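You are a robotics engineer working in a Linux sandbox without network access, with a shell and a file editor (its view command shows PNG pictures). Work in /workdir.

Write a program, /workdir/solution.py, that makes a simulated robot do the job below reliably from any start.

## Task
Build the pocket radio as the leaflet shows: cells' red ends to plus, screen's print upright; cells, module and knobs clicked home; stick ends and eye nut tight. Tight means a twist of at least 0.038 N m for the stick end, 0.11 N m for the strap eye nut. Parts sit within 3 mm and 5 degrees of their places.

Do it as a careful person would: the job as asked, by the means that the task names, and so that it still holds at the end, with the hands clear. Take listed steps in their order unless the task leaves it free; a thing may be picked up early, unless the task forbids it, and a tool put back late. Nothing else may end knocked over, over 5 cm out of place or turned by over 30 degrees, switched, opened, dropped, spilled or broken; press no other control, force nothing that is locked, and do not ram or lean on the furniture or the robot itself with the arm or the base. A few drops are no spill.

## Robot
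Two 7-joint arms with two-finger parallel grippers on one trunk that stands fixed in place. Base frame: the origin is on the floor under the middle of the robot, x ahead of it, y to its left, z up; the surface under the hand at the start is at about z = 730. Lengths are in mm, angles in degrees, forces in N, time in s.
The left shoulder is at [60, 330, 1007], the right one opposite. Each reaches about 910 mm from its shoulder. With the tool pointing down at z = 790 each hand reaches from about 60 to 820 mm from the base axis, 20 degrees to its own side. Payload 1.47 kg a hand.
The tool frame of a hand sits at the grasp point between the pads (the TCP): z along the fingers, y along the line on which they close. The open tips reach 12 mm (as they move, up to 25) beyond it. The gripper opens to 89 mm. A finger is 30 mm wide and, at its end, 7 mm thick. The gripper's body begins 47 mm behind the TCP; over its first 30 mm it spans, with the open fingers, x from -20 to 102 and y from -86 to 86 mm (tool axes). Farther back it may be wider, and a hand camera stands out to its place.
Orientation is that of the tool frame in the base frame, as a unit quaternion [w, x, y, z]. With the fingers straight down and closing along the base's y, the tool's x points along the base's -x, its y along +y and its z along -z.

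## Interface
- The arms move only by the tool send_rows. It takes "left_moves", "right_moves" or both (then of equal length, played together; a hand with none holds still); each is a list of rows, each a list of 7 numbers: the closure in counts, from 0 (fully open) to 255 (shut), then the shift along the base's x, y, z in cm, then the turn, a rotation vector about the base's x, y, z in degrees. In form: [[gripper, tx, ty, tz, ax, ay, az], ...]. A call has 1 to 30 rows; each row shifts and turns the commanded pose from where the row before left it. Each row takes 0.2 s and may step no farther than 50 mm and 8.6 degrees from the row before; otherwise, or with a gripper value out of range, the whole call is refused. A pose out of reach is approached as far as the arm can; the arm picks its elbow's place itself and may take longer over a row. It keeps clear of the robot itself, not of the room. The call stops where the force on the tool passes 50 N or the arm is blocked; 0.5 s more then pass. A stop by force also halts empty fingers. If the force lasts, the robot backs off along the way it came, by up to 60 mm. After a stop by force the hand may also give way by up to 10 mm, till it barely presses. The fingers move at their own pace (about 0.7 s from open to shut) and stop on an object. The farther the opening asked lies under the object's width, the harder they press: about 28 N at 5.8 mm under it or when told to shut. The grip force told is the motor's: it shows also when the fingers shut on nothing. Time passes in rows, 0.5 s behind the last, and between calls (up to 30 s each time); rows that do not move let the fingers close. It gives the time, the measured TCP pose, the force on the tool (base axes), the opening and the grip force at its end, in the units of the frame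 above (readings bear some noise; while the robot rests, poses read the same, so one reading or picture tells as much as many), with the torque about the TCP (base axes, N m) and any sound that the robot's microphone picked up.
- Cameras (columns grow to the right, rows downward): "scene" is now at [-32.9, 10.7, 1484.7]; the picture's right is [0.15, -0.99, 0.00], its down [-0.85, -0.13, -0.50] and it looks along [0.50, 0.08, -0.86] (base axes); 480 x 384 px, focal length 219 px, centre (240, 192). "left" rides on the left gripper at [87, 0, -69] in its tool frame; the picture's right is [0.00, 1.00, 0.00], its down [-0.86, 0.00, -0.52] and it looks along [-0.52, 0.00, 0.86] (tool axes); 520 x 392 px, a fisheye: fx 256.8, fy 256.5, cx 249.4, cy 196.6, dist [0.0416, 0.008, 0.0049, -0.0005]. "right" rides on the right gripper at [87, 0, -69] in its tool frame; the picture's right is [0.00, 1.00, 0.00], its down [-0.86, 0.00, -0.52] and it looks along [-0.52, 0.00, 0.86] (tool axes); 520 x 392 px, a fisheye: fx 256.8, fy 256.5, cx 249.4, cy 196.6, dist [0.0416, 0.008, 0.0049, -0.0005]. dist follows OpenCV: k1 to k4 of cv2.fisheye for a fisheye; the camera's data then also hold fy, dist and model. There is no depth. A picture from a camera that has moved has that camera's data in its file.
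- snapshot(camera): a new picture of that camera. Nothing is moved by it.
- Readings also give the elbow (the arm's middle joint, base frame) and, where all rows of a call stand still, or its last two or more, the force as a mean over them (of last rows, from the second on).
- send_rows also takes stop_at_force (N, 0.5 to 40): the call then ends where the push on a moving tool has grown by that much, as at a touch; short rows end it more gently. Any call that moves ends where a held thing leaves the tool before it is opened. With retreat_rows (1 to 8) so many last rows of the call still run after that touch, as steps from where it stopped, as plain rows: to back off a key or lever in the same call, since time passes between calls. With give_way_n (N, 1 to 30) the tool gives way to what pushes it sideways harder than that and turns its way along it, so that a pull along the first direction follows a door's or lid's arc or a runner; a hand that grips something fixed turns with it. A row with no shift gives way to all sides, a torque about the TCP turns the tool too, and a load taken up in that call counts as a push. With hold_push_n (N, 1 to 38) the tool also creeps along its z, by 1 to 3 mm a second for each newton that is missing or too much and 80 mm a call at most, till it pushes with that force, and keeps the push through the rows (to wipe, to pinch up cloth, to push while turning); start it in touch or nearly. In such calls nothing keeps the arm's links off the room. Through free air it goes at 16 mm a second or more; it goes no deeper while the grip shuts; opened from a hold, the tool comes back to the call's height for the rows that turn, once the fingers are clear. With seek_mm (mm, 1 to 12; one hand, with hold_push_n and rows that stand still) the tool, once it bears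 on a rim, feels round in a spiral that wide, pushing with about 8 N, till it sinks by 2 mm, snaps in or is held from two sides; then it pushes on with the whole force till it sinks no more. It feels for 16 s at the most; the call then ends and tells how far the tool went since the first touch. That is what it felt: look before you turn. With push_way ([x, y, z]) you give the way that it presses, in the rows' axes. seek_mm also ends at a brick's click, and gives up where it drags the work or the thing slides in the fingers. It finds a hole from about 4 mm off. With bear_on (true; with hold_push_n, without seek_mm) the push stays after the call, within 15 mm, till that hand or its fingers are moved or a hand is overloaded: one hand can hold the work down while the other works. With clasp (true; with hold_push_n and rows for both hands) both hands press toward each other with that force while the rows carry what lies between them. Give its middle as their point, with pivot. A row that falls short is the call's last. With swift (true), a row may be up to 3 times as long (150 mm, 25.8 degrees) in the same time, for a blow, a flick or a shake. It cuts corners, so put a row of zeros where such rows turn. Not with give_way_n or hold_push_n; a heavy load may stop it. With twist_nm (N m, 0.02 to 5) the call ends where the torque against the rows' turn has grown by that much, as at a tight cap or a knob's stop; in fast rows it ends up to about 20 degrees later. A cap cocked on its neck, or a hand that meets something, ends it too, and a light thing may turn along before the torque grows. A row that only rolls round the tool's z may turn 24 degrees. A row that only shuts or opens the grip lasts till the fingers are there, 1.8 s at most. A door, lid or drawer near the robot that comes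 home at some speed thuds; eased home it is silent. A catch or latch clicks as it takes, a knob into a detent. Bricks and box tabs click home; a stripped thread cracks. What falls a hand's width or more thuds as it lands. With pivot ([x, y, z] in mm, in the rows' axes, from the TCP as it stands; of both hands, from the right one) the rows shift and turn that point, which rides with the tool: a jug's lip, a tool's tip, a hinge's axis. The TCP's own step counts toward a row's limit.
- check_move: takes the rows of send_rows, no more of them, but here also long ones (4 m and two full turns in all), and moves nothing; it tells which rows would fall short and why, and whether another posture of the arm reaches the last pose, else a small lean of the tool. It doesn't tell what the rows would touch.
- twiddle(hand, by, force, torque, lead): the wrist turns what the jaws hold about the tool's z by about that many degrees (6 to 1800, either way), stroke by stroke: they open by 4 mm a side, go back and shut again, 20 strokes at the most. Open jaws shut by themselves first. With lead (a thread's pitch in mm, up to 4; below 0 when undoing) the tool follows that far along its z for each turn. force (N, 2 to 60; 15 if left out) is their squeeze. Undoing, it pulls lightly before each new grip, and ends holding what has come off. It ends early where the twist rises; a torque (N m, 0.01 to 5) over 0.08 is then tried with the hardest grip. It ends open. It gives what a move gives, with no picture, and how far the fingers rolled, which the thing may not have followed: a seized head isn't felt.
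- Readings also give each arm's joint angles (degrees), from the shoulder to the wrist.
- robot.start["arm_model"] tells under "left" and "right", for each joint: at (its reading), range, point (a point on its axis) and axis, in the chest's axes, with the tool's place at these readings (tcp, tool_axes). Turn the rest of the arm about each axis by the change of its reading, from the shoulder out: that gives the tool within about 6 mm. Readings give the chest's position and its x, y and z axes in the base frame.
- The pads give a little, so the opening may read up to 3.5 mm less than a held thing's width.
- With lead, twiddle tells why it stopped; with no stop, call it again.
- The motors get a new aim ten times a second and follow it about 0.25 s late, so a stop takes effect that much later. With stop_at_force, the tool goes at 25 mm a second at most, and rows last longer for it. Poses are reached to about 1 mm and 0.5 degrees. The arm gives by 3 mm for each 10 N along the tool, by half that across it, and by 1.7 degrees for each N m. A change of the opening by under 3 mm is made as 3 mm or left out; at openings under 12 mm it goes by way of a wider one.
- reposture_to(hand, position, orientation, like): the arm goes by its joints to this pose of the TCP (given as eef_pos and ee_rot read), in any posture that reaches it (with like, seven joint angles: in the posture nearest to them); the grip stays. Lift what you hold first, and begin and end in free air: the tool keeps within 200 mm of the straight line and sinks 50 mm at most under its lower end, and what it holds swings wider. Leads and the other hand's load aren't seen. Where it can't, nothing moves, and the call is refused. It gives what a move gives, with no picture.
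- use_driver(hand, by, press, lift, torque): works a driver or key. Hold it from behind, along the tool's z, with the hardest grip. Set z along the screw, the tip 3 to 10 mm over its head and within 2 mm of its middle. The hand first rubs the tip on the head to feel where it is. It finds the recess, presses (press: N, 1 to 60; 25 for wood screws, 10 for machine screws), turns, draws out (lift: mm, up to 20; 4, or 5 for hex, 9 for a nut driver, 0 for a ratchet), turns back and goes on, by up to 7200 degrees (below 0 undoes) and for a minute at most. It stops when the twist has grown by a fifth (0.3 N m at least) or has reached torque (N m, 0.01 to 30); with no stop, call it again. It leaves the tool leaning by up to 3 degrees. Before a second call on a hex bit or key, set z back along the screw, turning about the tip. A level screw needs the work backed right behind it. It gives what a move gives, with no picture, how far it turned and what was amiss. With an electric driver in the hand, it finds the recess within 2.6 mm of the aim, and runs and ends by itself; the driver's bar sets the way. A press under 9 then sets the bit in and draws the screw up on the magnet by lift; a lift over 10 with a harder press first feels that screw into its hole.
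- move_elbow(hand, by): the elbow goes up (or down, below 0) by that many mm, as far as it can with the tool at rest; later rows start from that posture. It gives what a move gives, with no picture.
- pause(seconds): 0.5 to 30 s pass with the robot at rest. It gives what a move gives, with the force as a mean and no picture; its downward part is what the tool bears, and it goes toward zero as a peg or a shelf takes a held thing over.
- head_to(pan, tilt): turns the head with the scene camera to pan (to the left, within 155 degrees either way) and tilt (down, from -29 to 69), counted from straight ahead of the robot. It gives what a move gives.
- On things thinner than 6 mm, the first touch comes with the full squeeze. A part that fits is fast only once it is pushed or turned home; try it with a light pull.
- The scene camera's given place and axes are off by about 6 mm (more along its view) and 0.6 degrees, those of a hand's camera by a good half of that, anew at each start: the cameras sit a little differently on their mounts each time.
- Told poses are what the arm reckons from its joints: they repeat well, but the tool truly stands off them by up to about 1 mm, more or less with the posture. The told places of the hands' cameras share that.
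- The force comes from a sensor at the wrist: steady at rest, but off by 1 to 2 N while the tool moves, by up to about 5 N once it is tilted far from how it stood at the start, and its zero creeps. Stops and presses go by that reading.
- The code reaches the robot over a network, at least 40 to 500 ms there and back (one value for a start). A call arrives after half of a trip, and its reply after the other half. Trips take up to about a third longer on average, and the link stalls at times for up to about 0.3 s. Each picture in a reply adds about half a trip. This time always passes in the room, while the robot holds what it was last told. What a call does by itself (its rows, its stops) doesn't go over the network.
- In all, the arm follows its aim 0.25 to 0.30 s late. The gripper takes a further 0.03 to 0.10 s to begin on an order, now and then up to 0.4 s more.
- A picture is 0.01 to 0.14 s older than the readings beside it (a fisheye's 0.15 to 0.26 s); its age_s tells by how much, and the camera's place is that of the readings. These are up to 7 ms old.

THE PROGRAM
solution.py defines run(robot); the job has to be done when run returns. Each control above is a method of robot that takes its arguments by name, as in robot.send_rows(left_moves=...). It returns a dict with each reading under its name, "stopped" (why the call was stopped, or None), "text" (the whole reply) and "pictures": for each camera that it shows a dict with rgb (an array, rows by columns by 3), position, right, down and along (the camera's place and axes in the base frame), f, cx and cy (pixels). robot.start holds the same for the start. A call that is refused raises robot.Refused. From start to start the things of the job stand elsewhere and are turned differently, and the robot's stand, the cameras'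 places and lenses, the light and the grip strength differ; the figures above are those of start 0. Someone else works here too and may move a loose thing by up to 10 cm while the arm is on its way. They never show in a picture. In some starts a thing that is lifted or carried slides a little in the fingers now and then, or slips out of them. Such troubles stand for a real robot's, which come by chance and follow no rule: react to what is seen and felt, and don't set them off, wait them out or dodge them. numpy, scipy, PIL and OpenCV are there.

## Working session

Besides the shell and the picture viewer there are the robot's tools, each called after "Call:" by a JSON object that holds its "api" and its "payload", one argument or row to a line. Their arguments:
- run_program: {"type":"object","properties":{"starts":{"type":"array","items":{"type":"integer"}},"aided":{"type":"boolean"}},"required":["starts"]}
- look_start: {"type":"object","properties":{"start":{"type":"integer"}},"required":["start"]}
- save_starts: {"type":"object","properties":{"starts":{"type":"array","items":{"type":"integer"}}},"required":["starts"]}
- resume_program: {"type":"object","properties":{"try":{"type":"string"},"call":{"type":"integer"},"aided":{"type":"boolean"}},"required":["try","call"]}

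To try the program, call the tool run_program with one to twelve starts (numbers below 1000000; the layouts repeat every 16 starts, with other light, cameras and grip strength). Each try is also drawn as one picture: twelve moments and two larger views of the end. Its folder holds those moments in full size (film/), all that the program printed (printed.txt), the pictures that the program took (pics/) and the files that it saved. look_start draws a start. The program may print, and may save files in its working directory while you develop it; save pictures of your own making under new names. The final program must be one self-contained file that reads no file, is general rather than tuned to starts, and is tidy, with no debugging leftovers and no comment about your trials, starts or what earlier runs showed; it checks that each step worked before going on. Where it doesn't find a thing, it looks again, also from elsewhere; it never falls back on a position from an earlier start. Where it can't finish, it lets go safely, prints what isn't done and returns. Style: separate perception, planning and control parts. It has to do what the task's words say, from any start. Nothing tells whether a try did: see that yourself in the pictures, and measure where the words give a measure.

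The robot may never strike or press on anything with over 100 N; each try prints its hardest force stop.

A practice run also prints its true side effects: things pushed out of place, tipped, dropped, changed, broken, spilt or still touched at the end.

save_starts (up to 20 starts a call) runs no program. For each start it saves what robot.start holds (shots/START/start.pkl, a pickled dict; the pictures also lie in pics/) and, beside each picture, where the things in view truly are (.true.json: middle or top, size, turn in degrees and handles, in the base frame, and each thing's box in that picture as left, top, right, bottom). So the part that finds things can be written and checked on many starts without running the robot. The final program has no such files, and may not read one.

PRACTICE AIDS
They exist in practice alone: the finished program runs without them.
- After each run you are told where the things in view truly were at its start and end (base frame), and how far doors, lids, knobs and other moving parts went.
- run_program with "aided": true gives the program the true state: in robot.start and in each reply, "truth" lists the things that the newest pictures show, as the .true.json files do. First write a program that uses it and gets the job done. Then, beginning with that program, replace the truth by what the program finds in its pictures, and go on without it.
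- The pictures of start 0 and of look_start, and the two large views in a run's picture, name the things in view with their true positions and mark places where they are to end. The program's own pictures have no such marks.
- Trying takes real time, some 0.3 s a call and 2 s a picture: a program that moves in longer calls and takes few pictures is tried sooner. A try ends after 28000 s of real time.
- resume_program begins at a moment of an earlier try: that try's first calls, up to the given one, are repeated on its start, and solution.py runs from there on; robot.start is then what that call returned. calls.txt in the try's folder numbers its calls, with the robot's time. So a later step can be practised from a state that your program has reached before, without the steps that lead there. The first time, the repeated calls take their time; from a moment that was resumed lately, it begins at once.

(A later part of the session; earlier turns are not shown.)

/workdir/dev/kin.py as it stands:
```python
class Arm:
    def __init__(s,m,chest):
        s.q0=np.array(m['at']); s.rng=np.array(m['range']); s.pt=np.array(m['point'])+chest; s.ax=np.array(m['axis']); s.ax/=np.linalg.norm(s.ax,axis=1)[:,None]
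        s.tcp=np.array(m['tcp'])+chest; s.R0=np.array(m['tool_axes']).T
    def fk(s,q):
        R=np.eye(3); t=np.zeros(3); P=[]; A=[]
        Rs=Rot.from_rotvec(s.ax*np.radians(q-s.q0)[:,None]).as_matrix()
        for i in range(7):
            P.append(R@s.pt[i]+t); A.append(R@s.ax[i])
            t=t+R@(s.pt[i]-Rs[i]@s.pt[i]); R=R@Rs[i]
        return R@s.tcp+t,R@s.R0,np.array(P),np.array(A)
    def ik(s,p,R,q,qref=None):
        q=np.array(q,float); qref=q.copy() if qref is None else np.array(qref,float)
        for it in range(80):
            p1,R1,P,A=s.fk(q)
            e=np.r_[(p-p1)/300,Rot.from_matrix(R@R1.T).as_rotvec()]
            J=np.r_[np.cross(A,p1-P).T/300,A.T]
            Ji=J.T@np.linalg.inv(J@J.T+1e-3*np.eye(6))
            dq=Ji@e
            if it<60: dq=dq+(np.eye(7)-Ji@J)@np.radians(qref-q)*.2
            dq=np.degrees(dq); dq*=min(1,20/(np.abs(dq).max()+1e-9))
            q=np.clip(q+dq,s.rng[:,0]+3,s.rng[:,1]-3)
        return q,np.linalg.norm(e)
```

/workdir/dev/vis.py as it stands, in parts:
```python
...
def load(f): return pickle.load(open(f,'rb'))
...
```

View /workdir/pics/a.png

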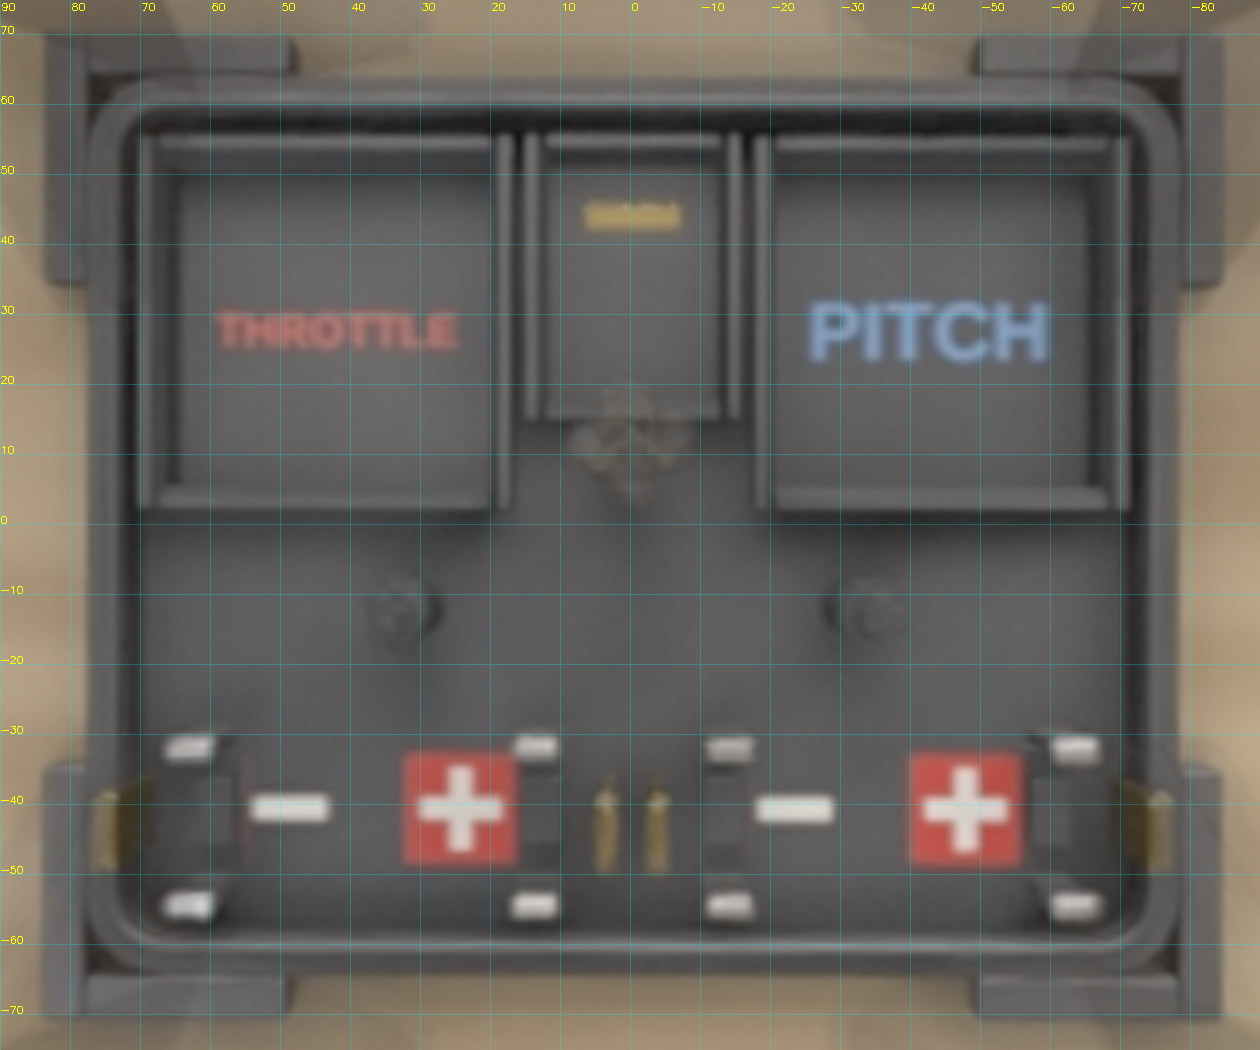

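View /workdir/pics/b.png

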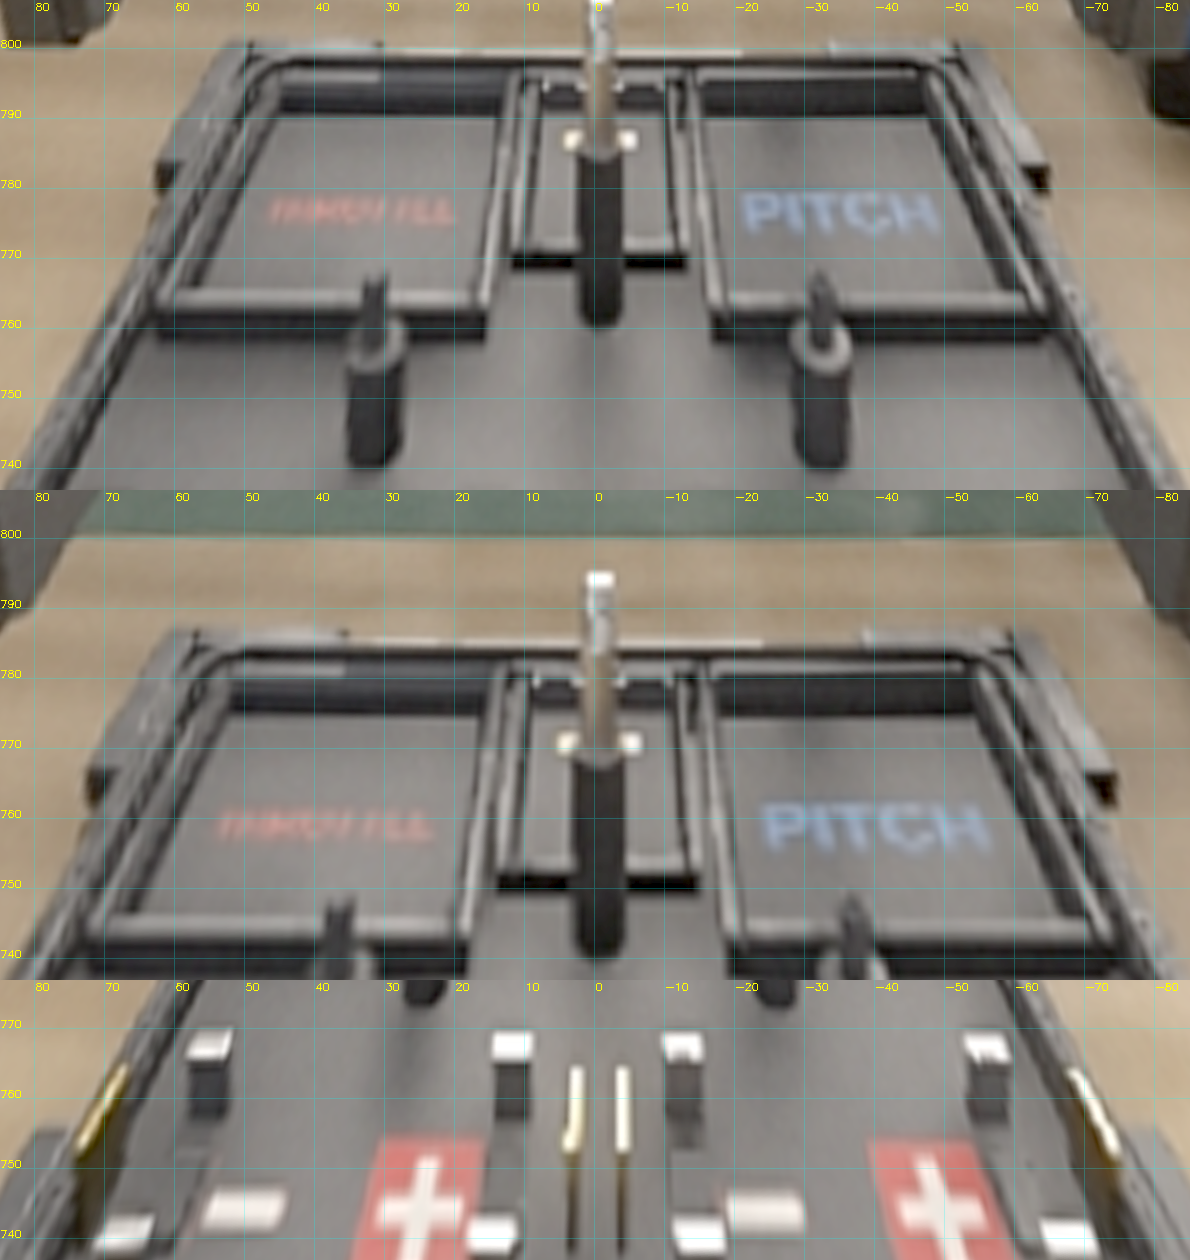

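```bash
cd /workdir
cat > dev/ctl.py <<'EOF'
import numpy as np, pickle, time, json
from scipy.spatial.transform import Rotation as Rot
DOWN = np.array([[-1.,0,0],[0,1,0],[0,0,-1]])
def rz(a): return Rot.from_euler('z',a,degrees=True).as_matrix()
def ry(a): return Rot.from_euler('y',a,degrees=True).as_matrix()
def rx(a): return Rot.from_euler('x',a,degrees=True).as_matrix()
CAM=np.array([87.,0,-69])
def tip(w): return np.interp(w,[0,8,19,33,47,68,89],[24.6,25.2,25.4,24.8,23.3,19,12.1])
def counts(w): return float(np.clip((88.8-w)/.35,0,255))
N=[0]
class Hand:
    def __init__(s,robot,h):
        s.r=robot; s.h=h; s.sg=1 if h=='left' else -1; s.last=robot.start; s.sh=np.array([60,330*s.sg,1007.])
        s.sync(); w=s.last[h+'_grip_width']; s.g=255 if s.last[h+'_gripper_force']>5 else counts(w)
    def __getitem__(s,k): return s.last[s.h+'_'+k]
    def meas(s):
        q=s['ee_rot']; return np.array(s['eef_pos'],float), Rot.from_quat([q[1],q[2],q[3],q[0]]).as_matrix()
    def sync(s): s.p,s.R=s.meas()
    def split(s,p,R):
        z=R[:,2]; ax=np.cross([0,0,-1.],z); n=np.linalg.norm(ax); t=ax/max(n,1e-9)*np.arctan2(n,-z[2])
        Y=Rot.from_rotvec(-t).as_matrix()@R@DOWN.T; yaw=np.degrees(np.arctan2(Y[1,0],Y[0,0]))
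        az=np.degrees(np.arctan2(p[1]-s.sh[1],p[0]-s.sh[0]))
        return t,az+s.sg*((s.sg*(yaw-az)+10)%360-10)
    def path(s,p,R,step=45,ang=8):
        t0,y0=s.split(s.p,s.R); t1,y1=s.split(p,R); d=np.array(p)-s.p
        n=int(max(1,np.ceil(np.linalg.norm(d)/step),np.ceil((abs(y1-y0)+np.degrees(np.linalg.norm(t1-t0)))/ang)))
        rows=[]; Rp=s.R
        for k in range(1,n+1):
            f=k/n; Rk=Rot.from_rotvec(t0+(t1-t0)*f).as_matrix()@rz(y0+(y1-y0)*f)@DOWN
            rows.append([s.g,*(d/n/10),*Rot.from_matrix(Rk@Rp.T).as_rotvec(degrees=True)]); Rp=Rk
        s.p=np.array(p,float); s.R=R
        return rows
    def send(s,rows,**k):
        rows=[[float(x) for x in r] for r in rows]
        for i in range(0,len(rows),30):
            s.last=s.r.send_rows(**{s.h+'_moves':rows[i:i+30]},**k)
            if s.last['stopped'] or 'hold_push_n' in k: s.sync(); break
        return s.last
    def show(s,t):
        p,R=s.meas(); extra={k:v for k,v in s.last.items() if not k.startswith(('left','right','chest','head','clock','text','truth','pictures','arm_model')) and v}
        print(f"{s.last['clock']:.0f} {s.h[0]} {t}",p.tolist(),'e',np.round(p-s.p,1).tolist(),'F',s['wrist_force'],'T',s['wrist_torque'],'w',s['grip_width'],s['gripper_force'],str(extra)[:400] if extra else '')
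    def go(s,p,R=None,step=45,**k):
        r=s.send(s.path(p,s.R if R is None else R,step),**k)
        if r['stopped'] or np.linalg.norm(s.meas()[0]-s.p)>2: s.show('go'); 
        return r
    def travel(s,p,R,z=850):
        s.send(s.path([*s.p[:2],max(z,s.p[2])],s.R)+s.path([*p[:2],max(z,p[2])],R)+s.path(p,R)+[[s.g,0,0,0,0,0,0]])
        if s.last['stopped'] or np.linalg.norm(s.meas()[0]-s.p)>2: s.show('travel'); print(s['joint angles'])
    def grip(s,w):
        s.g=counts(w); s.send([[s.g,0,0,0,0,0,0]])
    def touch(s,d,f=3):
        s.go(s.p-[0,0,d],step=2,stop_at_force=f)
    def push(s,f,n=8,**k):
        s.send([[s.g,0,0,0,0,0,0]]*n,hold_push_n=f,**k); s.show(f'push{f}')
    def snap(s,tag=''):
        r=s.r.snapshot(camera=s.h); N[0]+=1
        pickle.dump({'pic':r['pictures'][s.h],'truth':r.get('truth'),'hand':s.h,'state':{k:v for k,v in s.last.items() if k not in('pictures','truth')}},open(f'snap_{N[0]:02d}_{s.h}_{tag}.pkl','wb'))
        return r
    def park(s): s.travel(np.array([330,400*s.sg,950.]),rz(90*s.sg)@DOWN)
def tell(r,name,near=None):
    for t in r.get('truth') or []:
        if t['name']==name and (near is None or np.linalg.norm(np.array(t['centre'])[:2]-near[:2])<30): print('   TRUE',{k:v for k,v in t.items() if k not in('size','box')})
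EOF
cat dev/ctl.py > solution.py; cat >> solution.py <<'EOF'
def run(robot):
    L=Hand(robot,'left'); Rr=Hand(robot,'right')
    T=robot.start['truth']; C=np.array([443,25.,0])
    get=lambda n:[t for t in T if t['name']==n]
    L.park(); Rr.park()
    def job(H,t,yaw0,yaw1,w,zt,goal,zfoot,f,off=0):
        print('==',t['name'])
        c=np.array(t['centre']); c[2]=741+zt+tip(w); R=rz(yaw0)@DOWN
        c=c+R[:,0]*off
        H.g=counts(w+14); H.travel(c+[0,0,50],R); H.go(c,stop_at_force=8); H.grip(0); H.show('gripped')
        R=rz(yaw1)@DOWN; g=C+[*goal,0]+R[:,0]*off; g[2]=zfoot+zt+tip(w)
        H.travel(g+[0,0,32],R,z=865); r=H.snap('held'); tell(r,t['name'],g)
        H.touch(36); H.show('touch %.1f'%(H.p[2]-g[2])); tell(H.snap('touch'),t['name'],g)
        for ff in f: H.push(ff); print('   dz %.1f'%(H.p[2]-g[2]))
        H.grip(H['grip_width']+7); H.show('open'); H.sync(); H.go(H.p+[0,0,40]); tell(H.snap('done'),t['name'],g)
    cs=get('lithium cell')
    job(L,cs[0],cs[0]['yaw'],-90,18,3.5,(-42,37),746,(6,12,20))
    job(L,cs[1],cs[1]['yaw'],-90,18,3.5,(-42,-37),746,(6,12,20))
    L.park()
    t=get('link module')[0]; job(Rr,t,t['yaw']-90,0,24,12,(35,0),744,(6,12,20))
    t=get('screen board')[0]; job(Rr,t,t['yaw'],-90,20,3.5,(-12,0),758,(5,),off=0)
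    t=get('throttle gimbal')[0]; job(Rr,t,t['yaw']-90,-90,46,18,(29,44),744,(5,10))
    t=get('pitch gimbal')[0]; job(Rr,t,t['yaw']-90,-90,46,18,(29,-44),744,(5,10))
    Rr.travel(C+[-20,0,850],DOWN); Rr.grip(89); Rr.snap('all')
EOF
```

```text
(no output)
```

Call:
{"api": "run_program", "payload": {
  "starts": [0],
  "aided": true
}}

```text
start 0: the program ran to its end; ended at 166 s after 81 calls; force stops 0; side effects: none; picture: runs/006_start0/film.png
truly, at the start (base frame, mm): screen board middle [458.0, -280.0, 754.0], turned 98.0 degrees; throttle gimbal middle [339.0, -176.0, 765.0], turned 37.0 degrees; pitch gimbal middle [514.0, -119.0, 765.0], turned -16.0 degrees; radio face shell middle [438.0, 327.0, 760.0], turned 75.0 degrees; lithium cell middle [285.0, 190.0, 750.0], turned -115.0 degrees; lithium cell middle [270.0, 264.0, 750.0], turned 158.0 degrees; link module middle [437.0, -137.0, 754.0], turned -14.0 degrees; stick end middle [319.0, 385.0, 736.0], turned -107.0 degrees; trim knob middle [271.0, 117.0, 747.0], turned 38.0 degrees; stick end middle [273.0, 16.0, 747.0], turned 111.0 degrees; trim knob middle [275.0, -168.0, 747.0], turned 173.0 degrees; strap eye nut middle [327.0, 114.0, 749.0], turned -104.0 degrees; radio leaflet middle [730.0, -17.0, 863.0], turned -96.0 degrees; radio back shell middle [443.0, 25.0, 768.0], turned -90.0 degrees; radio building board middle [408.0, 25.0, 739.0], turned -90.0 degrees; scrap tray middle [638.0, 340.0, 742.0], turned -90.0 degrees
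truly, at the end (base frame, mm): screen board middle [430.0, 25.0, 772.0], turned -90.0 degrees; throttle gimbal middle [471.0, 69.0, 768.0], turned 0.0 degrees; pitch gimbal middle [472.0, -19.0, 768.0], turned 0.0 degrees; radio face shell middle [438.0, 327.0, 760.0], turned 75.0 degrees; lithium cell middle [401.0, 63.0, 763.0], turned -88.0 degrees; lithium cell middle [401.0, -12.0, 761.0], turned -90.0 degrees; link module middle [479.0, 26.0, 757.0], turned 90.0 degrees; trim knob middle [271.0, 117.0, 747.0], turned 38.0 degrees; stick end middle [273.0, 16.0, 747.0], turned 111.0 degrees; trim knob middle [275.0, -168.0, 747.0], turned 173.0 degrees; strap eye nut middle [327.0, 114.0, 749.0], turned -104.0 degrees; radio back shell middle [443.0, 26.0, 768.0], turned -90.0 degrees; radio building board middle [408.0, 25.0, 739.0], turned -90.0 degrees; radio leaflet middle [730.0, -17.0, 863.0], turned -96.0 degrees; power plug middle [574.0, 566.0, 736.0], turned -90.0 degrees; scrap tray middle [638.0, 340.0, 742.0], turned -90.0 degrees
mbal', 'centre': [471.0, 69.0, 768.0], 'yaw': 0.0, 'tilt': 0, 'foot_top_z': [744.0, 793.0]}
== pitch gimbal
141 r travel [513.3, -119.8, 826.6] e [-0.7, -0.8, -5.8] F [0.1, 0.0, -0.1] T [0.01, 0.01, -0.01] w 60.1 0.1 
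[-93.3, -39.3, 111.4, 117.6, 45.8, 55.8, -80.3]
144 r go [512.7, -119.8, 775.8] e [-1.3, -0.8, -6.6] F [0.1, -0.4, 0.2] T [0.08, 0.01, -0.01] w 60.1 0.1 
146 r gripped [512.9, -119.9, 776.0] e [-1.1, -0.9, -6.4] F [0.0, -0.2, -0.1] T [0.06, 0.0, -0.01] w 46.0 27.5 
148 r travel [471.1, -20.0, 811.1] e [-0.9, -1.0, -6.3] F [0.0, 0.1, -0.4] T [0.01, 0.01, -0.01] w 46.0 28.3 
[-86.6, -40.3, 117.1, 114.7, 45.5, 54.0, -83.3]
   TRUE {'name': 'pitch gimbal', 'centre': [471.0, -18.0, 801.0], 'yaw': 0.0, 'tilt': 0, 'foot_top_z': [776.0, 825.0]}
152 r go [471.8, -20.4, 781.2] e [0.0, 0.0, 0.0] F [0.7, -0.1, 0.7] T [0.02, 0.08, -0.01] w 46.0 27.5 {'stopped': "stopped in row 17 (right hand): the force on the tool changed by as much as was asked; the commanded pose now lies on the row's line, as far along as the tool got", 'stopped in row 17 (right hand)': "the force on the tool changed by as much as was asked; the commanded pose now lies on the row's line, as far along as the tool got"}
152 r touch -4.2 [471.8, -20.4, 781.2] e [0.0, 0.0, 0.0] F [0.7, -0.1, 0.7] T [0.02, 0.08, -0.01] w 46.0 27.5 {'stopped': "stopped in row 17 (right hand): the force on the tool changed by as much as was asked; the commanded pose now lies on the row's line, as far along as the tool got", 'stopped in row 17 (right hand)': "the force on the tool changed by as much as was asked; the commanded pose now lies on the row's line, as far along as the tool got"}
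   TRUE {'name': 'pitch gimbal', 'centre': [472.0, -19.0, 771.0], 'yaw': 0.0, 'tilt': 0, 'foot_top_z': [746.0, 795.0]}
155 r push5 [471.9, -20.3, 780.7] e [0.0, 0.0, 0.0] F [1.1, -2.1, 4.2] T [0.04, 0.21, 0.09] w 46.0 28.0 
   dz -4.7
157 r push10 [472.1, -20.3, 779.9] e [0.0, 0.0, 0.0] F [-1.1, -3.5, 9.9] T [0.08, 0.41, 0.2] w 46.0 28.0 
   dz -5.5
159 r open [472.4, -20.4, 780.7] e [0.3, -0.1, 0.8] F [1.8, -0.7, 0.6] T [0.01, -0.03, -0.01] w 52.7 0.0 
160 r go [470.8, -20.1, 814.8] e [-1.6, 0.3, -5.9] F [0.0, -0.1, -0.3] T [0.04, 0.0, -0.01] w 52.7 0.1 
   TRUE {'name': 'pitch gimbal', 'centre': [472.0, -19.0, 768.0], 'yaw': 0.0, 'tilt': 0, 'foot_top_z': [744.0, 793.0]}
164 r travel [421.8, 25.9, 844.6] e [-1.2, 0.9, -5.4] F [0.0, 0.1, 0.0] T [0.01, 0.0, -0.01] w 52.7 0.1 
[-86.3, -25.5, 127.0, 117.1, 27.3, 50.0, -154.4]
```

```bash
cd /workdir && cat runs/006_start0/printed.txt | sed 's/stopped in row [0-9]* ([a-z]* hand): the force on the tool changed by as much as was asked; the commanded pose now lies on the row.s line, as far along as the tool got/TOUCH/' | grep -v '^[0-9]* . go' | cut -c1-330
```

```text
== lithium cell
17 l gripped [286.6, 189.9, 769.8] e [1.6, -0.1, -0.1] F [-0.2, 0.0, 0.1] T [0.01, -0.04, 0.0] w 18.1 27.8 
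20 l travel [403.1, 62.0, 807.4] e [2.1, 0.0, 0.5] F [-0.2, 0.1, -0.3] T [-0.02, -0.02, -0.01] w 18.1 27.5 
[-20.6, 17.2, 58.1, 134.8, -24.0, 38.2, 145.5]
   TRUE {'name': 'lithium cell', 'centre': [403.0, 61.0, 788.0], 'yaw': -90.0, 'tilt': 6, 'foot_top_z': [778.0, 798.0]}
23 l touch 12.9 [403.6, 61.1, 787.8] e [0.0, 0.0, 0.0] F [-0.2, 0.2, 0.6] T [-0.04, -0.03, 0.0] w 18.1 28.7 {'stopped': "TOUCH", 'stopped in row 12 (left hand)': "the force on the tool changed by as much as was asked; the commanded pose now lies on the row's line, as far along as the tool got"}
   TRUE {'name': 'lithium cell', 'centre': [403.0, 61.0, 768.0], 'yaw': -90.0, 'tilt': 6, 'foot_top_z': [758.0, 778.0]}
26 l push6 [403.4, 61.3, 787.6] e [0.0, 0.0, 0.0] F [-1.6, 2.0, 6.1] T [-0.15, 0.04, -0.05] w 18.1 27.7 
   dz 12.7
28 l push12 [403.7, 61.7, 784.7] e [0.0, 0.0, 0.0] F [-1.5, 3.2, 9.4] T [-0.26, 0.05, -0.06] w 18.1 27.8 
   dz 9.8
30 l push20 [403.3, 61.5, 781.2] e [0.0, 0.0, 0.0] F [-4.6, 5.4, 18.5] T [-0.02, 0.05, 0.2] w 18.1 27.9 
   dz 6.3
32 l open [403.1, 61.6, 781.2] e [-0.2, 0.1, 0.0] F [-0.4, 0.1, 0.1] T [0.0, 0.0, 0.0] w 24.8 0.1 
   TRUE {'name': 'lithium cell', 'centre': [402.0, 62.0, 763.0], 'yaw': -88.0, 'tilt': 13, 'foot_top_z': [747.0, 778.0]}
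== lithium cell
37 l travel [268.5, 264.9, 812.8] e [-1.5, 0.9, -7.1] F [-0.1, 0.2, 0.1] T [-0.02, -0.01, 0.0] w 31.9 0.0 
[3.2, -39.4, 20.8, 177.2, 19.3, 41.8, -17.2]
41 l gripped [269.7, 264.0, 766.6] e [1.1, 0.2, 0.5] F [-0.7, -0.3, 1.6] T [-0.02, -0.02, 0.0] w 18.1 27.7 
   TRUE {'name': 'lithium cell', 'centre': [401.0, -11.0, 790.0], 'yaw': -90.0, 'tilt': 10, 'foot_top_z': [779.0, 801.0]}
50 l touch 9.7 [400.9, -12.1, 784.6] e [0.0, 0.0, 0.0] F [-0.3, 0.2, 0.4] T [0.0, -0.05, 0.0] w 18.1 27.7 {'stopped': "TOUCH", 'stopped in row 13 (left hand)': "the force on the tool changed by as much as was asked; the commanded pose now lies on the row's line, as far along as the tool got"}
   TRUE {'name': 'lithium cell', 'centre': [401.0, -11.0, 768.0], 'yaw': -90.0, 'tilt': 10, 'foot_top_z': [757.0, 779.0]}
52 l push6 [401.0, -12.4, 784.3] e [0.0, 0.0, 0.0] F [-1.9, 1.5, 6.9] T [0.29, 0.02, 0.06] w 18.1 28.0 
   dz 9.4
54 l push12 [401.2, -13.3, 780.9] e [0.0, 0.0, 0.0] F [-2.1, 0.4, 9.0] T [0.34, 0.03, 0.07] w 18.1 28.0 
   dz 6.0
57 l push20 [401.6, -13.8, 774.4] e [0.0, 0.0, 0.0] F [-4.6, 3.5, 19.4] T [0.19, 0.05, 0.06] w 18.1 27.8 
   dz -0.5
59 l open [402.5, -13.7, 776.2] e [0.9, 0.1, 1.8] F [0.4, 0.3, 3.2] T [0.03, 0.02, -0.02] w 25.6 0.1 
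   TRUE {'name': 'lithium cell', 'centre': [401.0, -13.0, 761.0], 'yaw': -90.0, 'tilt': 15, 'foot_top_z': [744.0, 778.0]}
66 l travel [327.0, 402.3, 936.9] e [-3.0, 2.3, -13.1] F [-0.3, 0.1, -0.1] T [-0.01, -0.03, 0.01] w 25.6 0.1 
[-113.6, 86.4, 126.2, 149.0, -56.9, 104.1, -48.5]
== link module
73 r gripped [437.3, -138.1, 778.0] e [0.3, -1.1, -0.2] F [0.1, 0.2, -0.1] T [-0.01, 0.03, 0.0] w 23.9 27.8 
   TRUE {'name': 'link module', 'centre': [478.0, 24.0, 789.0], 'yaw': 90.0, 'tilt': 0, 'foot_top_z': [776.0, 802.0]}
81 r touch 1.0 [479.6, 24.7, 782.2] e [0.0, 0.0, 0.0] F [0.2, 0.0, 0.1] T [0.02, 0.0, 0.01] w 23.9 27.7 {'stopped': "TOUCH", 'stopped in row 18 (right hand)': "the force on the tool changed by as much as was asked; the commanded pose now lies on the row's line, as far along as the tool got"}
   TRUE {'name': 'link module', 'centre': [479.0, 25.0, 758.0], 'yaw': 90.0, 'tilt': 0, 'foot_top_z': [745.0, 771.0]}
84 r push6 [480.0, 25.1, 782.1] e [0.0, 0.0, 0.0] F [-0.5, -0.9, 5.5] T [-0.02, 0.04, 0.01] w 23.9 27.7 
   dz 0.9
86 r push12 [480.2, 25.8, 781.9] e [0.0, 0.0, 0.0] F [-2.7, -2.3, 11.2] T [-0.09, 0.09, 0.03] w 23.9 28.0 
   dz 0.7
89 r push20 [480.4, 25.5, 781.0] e [0.0, 0.0, 0.0] F [-7.0, -3.7, 19.1] T [-0.16, 0.05, 0.03] w 23.9 28.1 {'heard': 'snap'}
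   dz -0.2
91 r open [480.3, 25.4, 781.1] e [-0.1, -0.1, 0.1] F [0.0, 0.1, -0.1] T [0.0, 0.0, 0.0] w 30.9 0.0 
   TRUE {'name': 'link module', 'centre': [480.0, 25.0, 757.0], 'yaw': 90.0, 'tilt': 0, 'foot_top_z': [744.0, 770.0]}
== screen board
100 r travel [455.6, -282.1, 809.6] e [-2.4, -2.1, -10.3] F [0.1, 0.0, 0.0] T [0.01, 0.02, 0.01] w 34.0 0.1 
[-86.8, -60.3, 89.5, 137.4, 68.5, 68.5, 41.5]
104 r gripped [456.5, -282.3, 766.7] e [0.2, 0.0, 0.9] F [0.3, -0.2, 2.2] T [-0.01, -0.04, -0.01] w 20.8 28.4 
   TRUE {'name': 'screen board', 'centre': [430.0, 24.0, 806.0], 'yaw': -90.0, 'tilt': 0, 'foot_top_z': [793.0, 819.0]}
112 r touch 26.0 [429.9, 26.0, 812.9] e [0.0, 0.0, 0.0] F [-0.2, 0.0, 0.2] T [0.02, -0.03, 0.01] w 20.8 28.1 {'stopped': "TOUCH", 'stopped in row 5 (right hand)': "the force on the tool changed by as much as was asked; the commanded pose now lies on the row's line, as far along as the tool got"}
   TRUE {'name': 'screen board', 'centre': [430.0, 24.0, 800.0], 'yaw': -90.0, 'tilt': 0, 'foot_top_z': [787.0, 813.0]}
115 r push5 [430.0, 26.2, 812.7] e [0.0, 0.0, 0.0] F [-1.0, -0.9, 5.6] T [-0.02, -0.11, -0.01] w 20.8 27.9 
   dz 25.8
116 r open [429.4, 26.5, 813.0] e [-0.6, 0.3, 0.3] F [-1.8, 0.0, 0.2] T [0.01, 0.04, 0.0] w 27.5 0.1 
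   TRUE {'name': 'screen board', 'centre': [426.0, 26.0, 777.0], 'yaw': -90.0, 'tilt': 28, 'foot_top_z': [760.0, 794.0]}
== throttle gimbal
120 r travel [338.9, -176.4, 829.5] e [-0.1, -0.4, -2.9] F [0.0, 0.1, 0.3] T [0.01, 0.01, 0.0] w 60.1 0.1 
[-27.8, -27.9, 60.8, 156.3, 35.2, 43.9, -124.2]
124 r gripped [338.8, -176.4, 779.7] e [-0.2, -0.4, -2.7] F [0.0, 0.1, -0.2] T [-0.02, 0.0, 0.0] w 46.0 27.6 
128 r travel [471.9, 68.2, 814.2] e [-0.1, -0.8, -3.2] F [0.2, -0.1, -0.5] T [0.03, 0.03, -0.01] w 46.0 27.5 
[-89.9, -47.3, 122.4, 99.3, 45.6, 60.3, -74.2]
   TRUE {'name': 'throttle gimbal', 'centre': [472.0, 68.0, 791.0], 'yaw': 0.0, 'tilt': 2, 'foot_top_z': [766.0, 816.0]}
131 r touch 7.4 [472.1, 68.2, 792.8] e [0.0, 0.0, 0.0] F [0.3, 0.2, 0.7] T [0.01, 0.01, 0.0] w 46.0 27.5 {'stopped': "TOUCH", 'stopped in row 13 (right hand)': "the force on the tool changed by as much as was asked; the commanded pose now lies on the row's line, as far along as the tool got"}
   TRUE {'name': 'throttle gimbal', 'centre': [472.0, 69.0, 769.0], 'yaw': 0.0, 'tilt': 2, 'foot_top_z': [744.0, 794.0]}
134 r push5 [472.6, 68.6, 792.7] e [0.0, 0.0, 0.0] F [-0.7, -0.8, 3.9] T [-0.05, 0.08, -0.02] w 46.0 27.0 
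   dz 7.3
136 r push10 [472.8, 69.2, 792.4] e [0.0, 0.0, 0.0] F [-1.4, -1.1, 8.9] T [-0.23, 0.17, -0.05] w 46.0 27.5 
   dz 7.0
138 r open [473.1, 69.0, 792.8] e [0.3, -0.2, 0.4] F [1.0, -0.3, 0.7] T [0.04, -0.02, -0.01] w 52.7 0.0 
   TRUE {'name': 'throttle gimbal', 'centre': [471.0, 69.0, 768.0], 'yaw': 0.0, 'tilt': 0, 'foot_top_z': [744.0, 793.0]}
== pitch gimbal
141 r travel [513.3, -119.8, 826.6] e [-0.7, -0.8, -5.8] F [0.1, 0.0, -0.1] T [0.01, 0.01, -0.01] w 60.1 0.1 
[-93.3, -39.3, 111.4, 117.6, 45.8, 55.8, -80.3]
146 r gripped [512.9, -119.9, 776.0] e [-1.1, -0.9, -6.4] F [0.0, -0.2, -0.1] T [0.06, 0.0, -0.01] w 46.0 27.5 
148 r travel [471.1, -20.0, 811.1] e [-0.9, -1.0, -6.3] F [0.0, 0.1, -0.4] T [0.01, 0.01, -0.01] w 46.0 28.3 
[-86.6, -40.3, 117.1, 114.7, 45.5, 54.0, -83.3]
   TRUE {'name': 'pitch gimbal', 'centre': [471.0, -18.0, 801.0], 'yaw': 0.0, 'tilt': 0, 'foot_top_z': [776.0, 825.0]}
152 r touch -4.2 [471.8, -20.4, 781.2] e [0.0, 0.0, 0.0] F [0.7, -0.1, 0.7] T [0.02, 0.08, -0.01] w 46.0 27.5 {'stopped': "TOUCH", 'stopped in row 17 (right hand)': "the force on the tool changed by as much as was asked; the commanded pose now lies on the row's line, as far along as the tool got"}
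   TRUE {'name': 'pitch gimbal', 'centre': [472.0, -19.0, 771.0], 'yaw': 0.0, 'tilt': 0, 'foot_top_z': [746.0, 795.0]}
155 r push5 [471.9, -20.3, 780.7] e [0.0, 0.0, 0.0] F [1.1, -2.1, 4.2] T [0.04, 0.21, 0.09] w 46.0 28.0 
   dz -4.7
157 r push10 [472.1, -20.3, 779.9] e [0.0, 0.0, 0.0] F [-1.1, -3.5, 9.9] T [0.08, 0.41, 0.2] w 46.0 28.0 
   dz -5.5
159 r open [472.4, -20.4, 780.7] e [0.3, -0.1, 0.8] F [1.8, -0.7, 0.6] T [0.01, -0.03, -0.01] w 52.7 0.0 
   TRUE {'name': 'pitch gimbal', 'centre': [472.0, -19.0, 768.0], 'yaw': 0.0, 'tilt': 0, 'foot_top_z': [744.0, 793.0]}
164 r travel [421.8, 25.9, 844.6] e [-1.2, 0.9, -5.4] F [0.0, 0.1, 0.0] T [0.01, 0.0, -0.01] w 52.7 0.1 
[-86.3, -25.5, 127.0, 117.1, 27.3, 50.0, -154.4]
```

```bash
cd /workdir
python3 - <<'EOF'
s=open('dev/ctl.py').read()
s=s.replace("class Hand:", open('dev/kin.py').read()+"class Hand:")
s=s.replace("        s.sync(); w=","        s.arm=Arm(ARM[h],np.array([0,0,1007.]))\n        s.sync(); w=")
s=s.replace("N=[0]","N=[0]\nARM="+repr(__import__('pickle').load(open('shots/0/start.pkl','rb'))['arm_model']))
s=s.replace("    def grip(s,w):","""    def solve(s,p,R):
        t,yaw=s.split(p,R); az=np.degrees(np.arctan2(p[1]-s.sh[1],p[0]-s.sh[0]))
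        q=np.array([-s.sg*az,10,0,120,0,50,np.clip(-180+s.sg*(yaw-az),-160,160)]); return s.arm.ik(np.array(p,float),R,q)
    def jump(s,p,R):
        q,e=s.solve(p,R); x,y,z,w=Rot.from_matrix(R).as_quat(); t0=s.last['clock']
        s.last=s.r.reposture_to(hand=s.h,position=[float(v) for v in p],orientation=[w,x,y,z],like=[float(v) for v in q])
        s.p=np.array(p,float); s.R=R
        print('   jump',np.round(q).tolist(),round(e,3),'got',s['joint angles'],'e',np.round(s.meas()[0]-s.p,1),np.round(Rot.from_matrix(s.meas()[1]@R.T).as_rotvec(degrees=True),1),s.last['stopped'])
    def fine(s,p,R,tol=.45):
        for i in range(4):
            m,Rm=s.meas()
            if np.abs(m-p).max()<tol and Rot.from_matrix(Rm@R.T).magnitude()<.006: break
            if np.linalg.norm(m-s.p)>1.2 or Rot.from_matrix(Rm@s.R.T).magnitude()>.01: s.sync()
            s.send(s.path(np.array(p)+[0,0,2],R)+s.path(p,R)+[[s.g,0,0,0,0,0,0]])
        if i>1: print('   fine',i,np.round(s.meas()[0]-p,1))
    def hop(s,p,R,z=870):
        s.sync()
        if s.p[2]<z-5: s.go([*s.p[:2],z])
        s.jump([*p[:2],max(z,p[2])],R); s.sync(); s.go(p,R); s.fine(p,R)
    def grip(s,w):""")
s=s.replace("s.travel(np.array([330,400*s.sg,950.]),rz(90*s.sg)@DOWN)","s.hop(np.array([330,450*s.sg,950.]),rz(120*s.sg)@DOWN)")
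s=s.replace("'truth','pictures','arm_model'))","'truth','pictures','arm_model','stopped '))").replace("str(extra)[:400]","str(extra).replace('the force on the tool changed by as much as was asked; the commanded pose now lies on the row\\'s line, as far along as the tool got','TOUCH')[:500]")
s=s.replace("if r['stopped'] or np.linalg.norm(s.meas()[0]-s.p)>2: s.show('go'); ","if r['stopped'] and 'stop_at_force' not in k: s.show('go')")
s=s.replace("print('   TRUE',{k:v for k,v in t.items() if k not in('size','box')})","print('   TRUE',[v for k,v in t.items() if k not in('size','box')])")
open('dev/ctl.py','w').write(s)
EOF
cat dev/ctl.py > solution.py; cat >> solution.py <<'EOF'
def run(robot):
    L=Hand(robot,'left'); Rr=Hand(robot,'right')
    T=robot.start['truth']; C=np.array([443,25.3,0])
    get=lambda n:[t for t in T if t['name']==n]
    L.park(); Rr.park()
    Rr.hop(np.array([400,-60,900.]),DOWN); Rr.grip(20)
    R=rz(-90)@ry(-50)@DOWN
    L.hop(np.array([400,-60,900.])-R@np.array([-.52,0,.86])*170-R@CAM,R); L.snap('fingerside')
    Rr.go(Rr.p,rz(-90)@DOWN); L.snap('fingerfront'); Rr.park(); L.hop(np.array([350,200,900.]),rz(0)@DOWN)
    def job(H,t,yaw0,yaw1,w,zt,goal,zfoot,f,off=(0,0),seek=0,top=741):
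        print('==',t['name'])
        c=np.array(t['centre']); c[2]=top+zt+tip(w); R=rz(yaw0)@DOWN
        c=c+R[:,:2]@off
        H.g=counts(w+14); H.hop(c+[0,0,45],R); H.snap('above'); H.go(c,stop_at_force=8); H.fine(c,R); H.grip(0); H.show('gripped')
        R=rz(yaw1)@DOWN; g=C+[*goal,0]+R[:,:2]@off; g[2]=zfoot+zt+tip(w)
        H.hop(g+[0,0,32 if w>21 or w<19 else 40],R,z=885); r=H.snap('held'); tell(r,t['name'],g)
        H.touch(44); H.show('touch %.1f'%(H.p[2]-g[2])); tell(H.snap('touch'),t['name'],g)
        if seek and H.p[2]-g[2]>seek: H.push(8,seek_mm=3); print('   dz %.1f'%(H.p[2]-g[2]))
        for ff in f: H.push(ff); print('   dz %.1f'%(H.p[2]-g[2]))
        H.grip(H['grip_width']+7); H.sync(); H.go(H.p+[0,0,45]); tell(H.snap('done'),t['name'],g)
    cs=get('lithium cell')
    job(L,cs[0],cs[0]['yaw']+180,90,18,3.5,(-42,37.6),746,(12,22),seek=8)
    job(L,cs[1],cs[1]['yaw']+180,90,18,3.5,(-42,-37.6),746,(12,22),seek=8)
    L.park()
    t=get('link module')[0]; job(Rr,t,t['yaw']-90,180,24,12,(35.5,0),744,(20,),seek=3)
    t=get('screen board')[0]; job(Rr,t,t['yaw']+180,90,20,3.5,(-12.5,0),759,(4,),off=(20,0),seek=3)
    t=get('throttle gimbal')[0]; job(Rr,t,t['yaw']-90,-90,46,18,(29,44),744,(5,),seek=3)
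    t=get('pitch gimbal')[0]; job(Rr,t,t['yaw']-90,-90,46,18,(29,-44),744,(5,),seek=3)
    Rr.hop(C+[-20,0,850],rz(-10)@DOWN); Rr.grip(89); Rr.snap('all'); Rr.park()
    t=get('radio face shell')[0]; job(L,t,t['yaw']+90,0,26,1,(0,0),748,(6,12),off=(-24,0),seek=3,top=770.5)
EOF
sed -i "s/(0,0),748,(6,12)/(0,0),776.5,(6,12)/" solution.py
```

```text
(no output)
```

Call:
{"api": "run_program", "payload": {
  "starts": [0],
  "aided": true
}}

```text
start 0: the program ran to its end; ended at 337 s after 221 calls; force stops 1, the hardest at 52 N; side effects: none; picture: runs/007_start0/film.png
truly, at the start (base frame, mm): screen board middle [458.0, -280.0, 754.0], turned 98.0 degrees; throttle gimbal middle [339.0, -176.0, 765.0], turned 37.0 degrees; pitch gimbal middle [514.0, -119.0, 765.0], turned -16.0 degrees; radio face shell middle [438.0, 327.0, 760.0], turned 75.0 degrees; lithium cell middle [285.0, 190.0, 750.0], turned -115.0 degrees; lithium cell middle [270.0, 264.0, 750.0], turned 158.0 degrees; link module middle [437.0, -137.0, 754.0], turned -14.0 degrees; stick end middle [319.0, 385.0, 736.0], turned -107.0 degrees; trim knob middle [271.0, 117.0, 747.0], turned 38.0 degrees; stick end middle [273.0, 16.0, 747.0], turned 111.0 degrees; trim knob middle [275.0, -168.0, 747.0], turned 173.0 degrees; strap eye nut middle [327.0, 114.0, 749.0], turned -104.0 degrees; radio leaflet middle [730.0, -17.0, 863.0], turned -96.0 degrees; radio back shell middle [443.0, 25.0, 768.0], turned -90.0 degrees; radio building board middle [408.0, 25.0, 739.0], turned -90.0 degrees; scrap tray middle [638.0, 340.0, 742.0], turned -90.0 degrees
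truly, at the end (base frame, mm): screen board middle [431.0, 25.0, 772.0], turned -90.0 degrees; throttle gimbal middle [308.0, -82.0, 765.0], turned 33.0 degrees; pitch gimbal middle [473.0, -19.0, 768.0], turned 0.0 degrees; radio face shell middle [444.0, 26.0, 768.0], turned -90.0 degrees; trim knob middle [271.0, 117.0, 747.0], turned 38.0 degrees; stick end middle [273.0, 16.0, 747.0], turned 110.0 degrees; trim knob middle [275.0, -168.0, 747.0], turned 173.0 degrees; strap eye nut middle [327.0, 114.0, 749.0], turned -104.0 degrees; radio back shell middle [443.0, 25.0, 768.0], turned -90.0 degrees; radio building board middle [408.0, 25.0, 739.0], turned -90.0 degrees; radio leaflet middle [730.0, -17.0, 863.0], turned -96.0 degrees; scrap tray middle [638.0, 340.0, 742.0], turned -90.0 degrees
 [-0.  -0.2 -0. ] None
265 r gripped [513.9, -118.7, 782.4] e [-0.1, 0.3, -0.0] F [-0.3, -0.2, -0.1] T [0.06, -0.06, 0.0] w 46.0 27.2 {'stops so far': '1, the hardest at 52 N'}
   jump [37.0, 14.0, 0.0, 114.0, -0.0, 52.0, -53.0] 0.0 got [35.8, 13.6, 1.3, 113.7, -0.2, 52.4, -52.8] e [ 0.1 -0.6  1.6] [ 0.2 -0.2 -0.2] None
   TRUE ['pitch gimbal', [472.0, -19.0, 801.0], 0.0, 0, [776.0, 825.0]]
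276 r touch 0.1 [472.2, -18.9, 785.5] e [0.0, 0.0, 0.0] F [0.0, -0.2, 0.1] T [0.05, -0.01, 0.0] w 46.0 27.2 {'stopped': "stopped in row 18 (right hand): TOUCH", 'stops so far': '1, the hardest at 52 N'}
   TRUE ['pitch gimbal', [472.0, -19.0, 769.0], 0.0, 0, [744.0, 793.0]]
279 r push5 [472.6, -18.5, 785.3] e [0.0, 0.0, 0.0] F [-1.5, -1.1, 3.9] T [0.02, 0.1, 0.01] w 46.0 27.6 {'stops so far': '1, the hardest at 52 N'}
   dz -0.1
   TRUE ['pitch gimbal', [472.0, -19.0, 768.0], 0.0, 0, [744.0, 793.0]]
   jump [44.0, 14.0, -0.0, 117.0, -0.0, 50.0, -126.0] 0.0 got [42.1, 13.6, 2.5, 116.7, -0.9, 49.4, -125.0] e [0.1 0.2 0.4] [ 0.2 -0.2  0. ] None
   jump [-24.0, -34.0, -0.0, 151.0, -0.0, 64.0, -84.0] 0.0 got [-23.1, -34.6, -0.9, 150.7, -0.5, 63.8, -83.6] e [-0.9 -0.2 -0.3] [0. 0. 0.] None
   fine 3 [0.4 0.4 0.5]
== radio face shell
   jump [-1.0, -14.0, 0.0, 149.0, 0.0, 45.0, -16.0] 0.0 got [-0.8, -13.6, 0.4, 148.5, -0.1, 45.2, -15.1] e [-0.  -0.1  0.2] [0.1 0.2 0.2] None
   fine 3 [-0.4 -0.1  0. ]
   fine 3 [-0.1 -0.2  0.1]
314 l gripped [414.7, 333.0, 796.8] e [-0.1, -0.2, 0.2] F [-0.4, 0.3, 0.0] T [-0.04, -0.11, 0.02] w 30.0 27.9 {'stops so far': '1, the hardest at 52 N'}
   jump [37.0, 13.0, 0.0, 115.0, -0.0, 52.0, -143.0] 0.0 got [35.0, 12.3, 2.0, 115.9, -0.7, 51.5, -142.4] e [-0.5 -0.2 -0.2] [-0.1 -0.2  0.2] None
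   fine 3 [0.8 0.2 0. ]
   TRUE ['radio face shell', [443.0, 26.0, 798.0], -90.0, 0, [779.0, 817.0]]
330 l touch 2.2 [468.0, 25.1, 804.8] e [0.0, 0.0, 0.0] F [-0.4, 0.3, 0.2] T [-0.04, -0.09, 0.02] w 30.0 27.7 {'stopped': "stopped in row 17 (left hand): TOUCH", 'stops so far': '1, the hardest at 52 N'}
   TRUE ['radio face shell', [444.0, 26.0, 768.0], -90.0, 0, [749.0, 787.0]]
332 l push6 [468.2, 25.0, 804.8] e [0.0, 0.0, 0.0] F [-0.4, 0.4, 5.0] T [0.04, 0.02, 0.0] w 30.0 27.8 {'stops so far': '1, the hardest at 52 N'}
   dz 2.2
334 l push12 [468.3, 24.8, 804.7] e [0.0, 0.0, 0.0] F [-3.1, 2.5, 12.4] T [0.1, 0.16, 0.04] w 30.0 27.3 {'stops so far': '1, the hardest at 52 N'}
   dz 2.1
   TRUE ['radio face shell', [444.0, 26.0, 768.0], -90.0, 0, [749.0, 787.0]]
```

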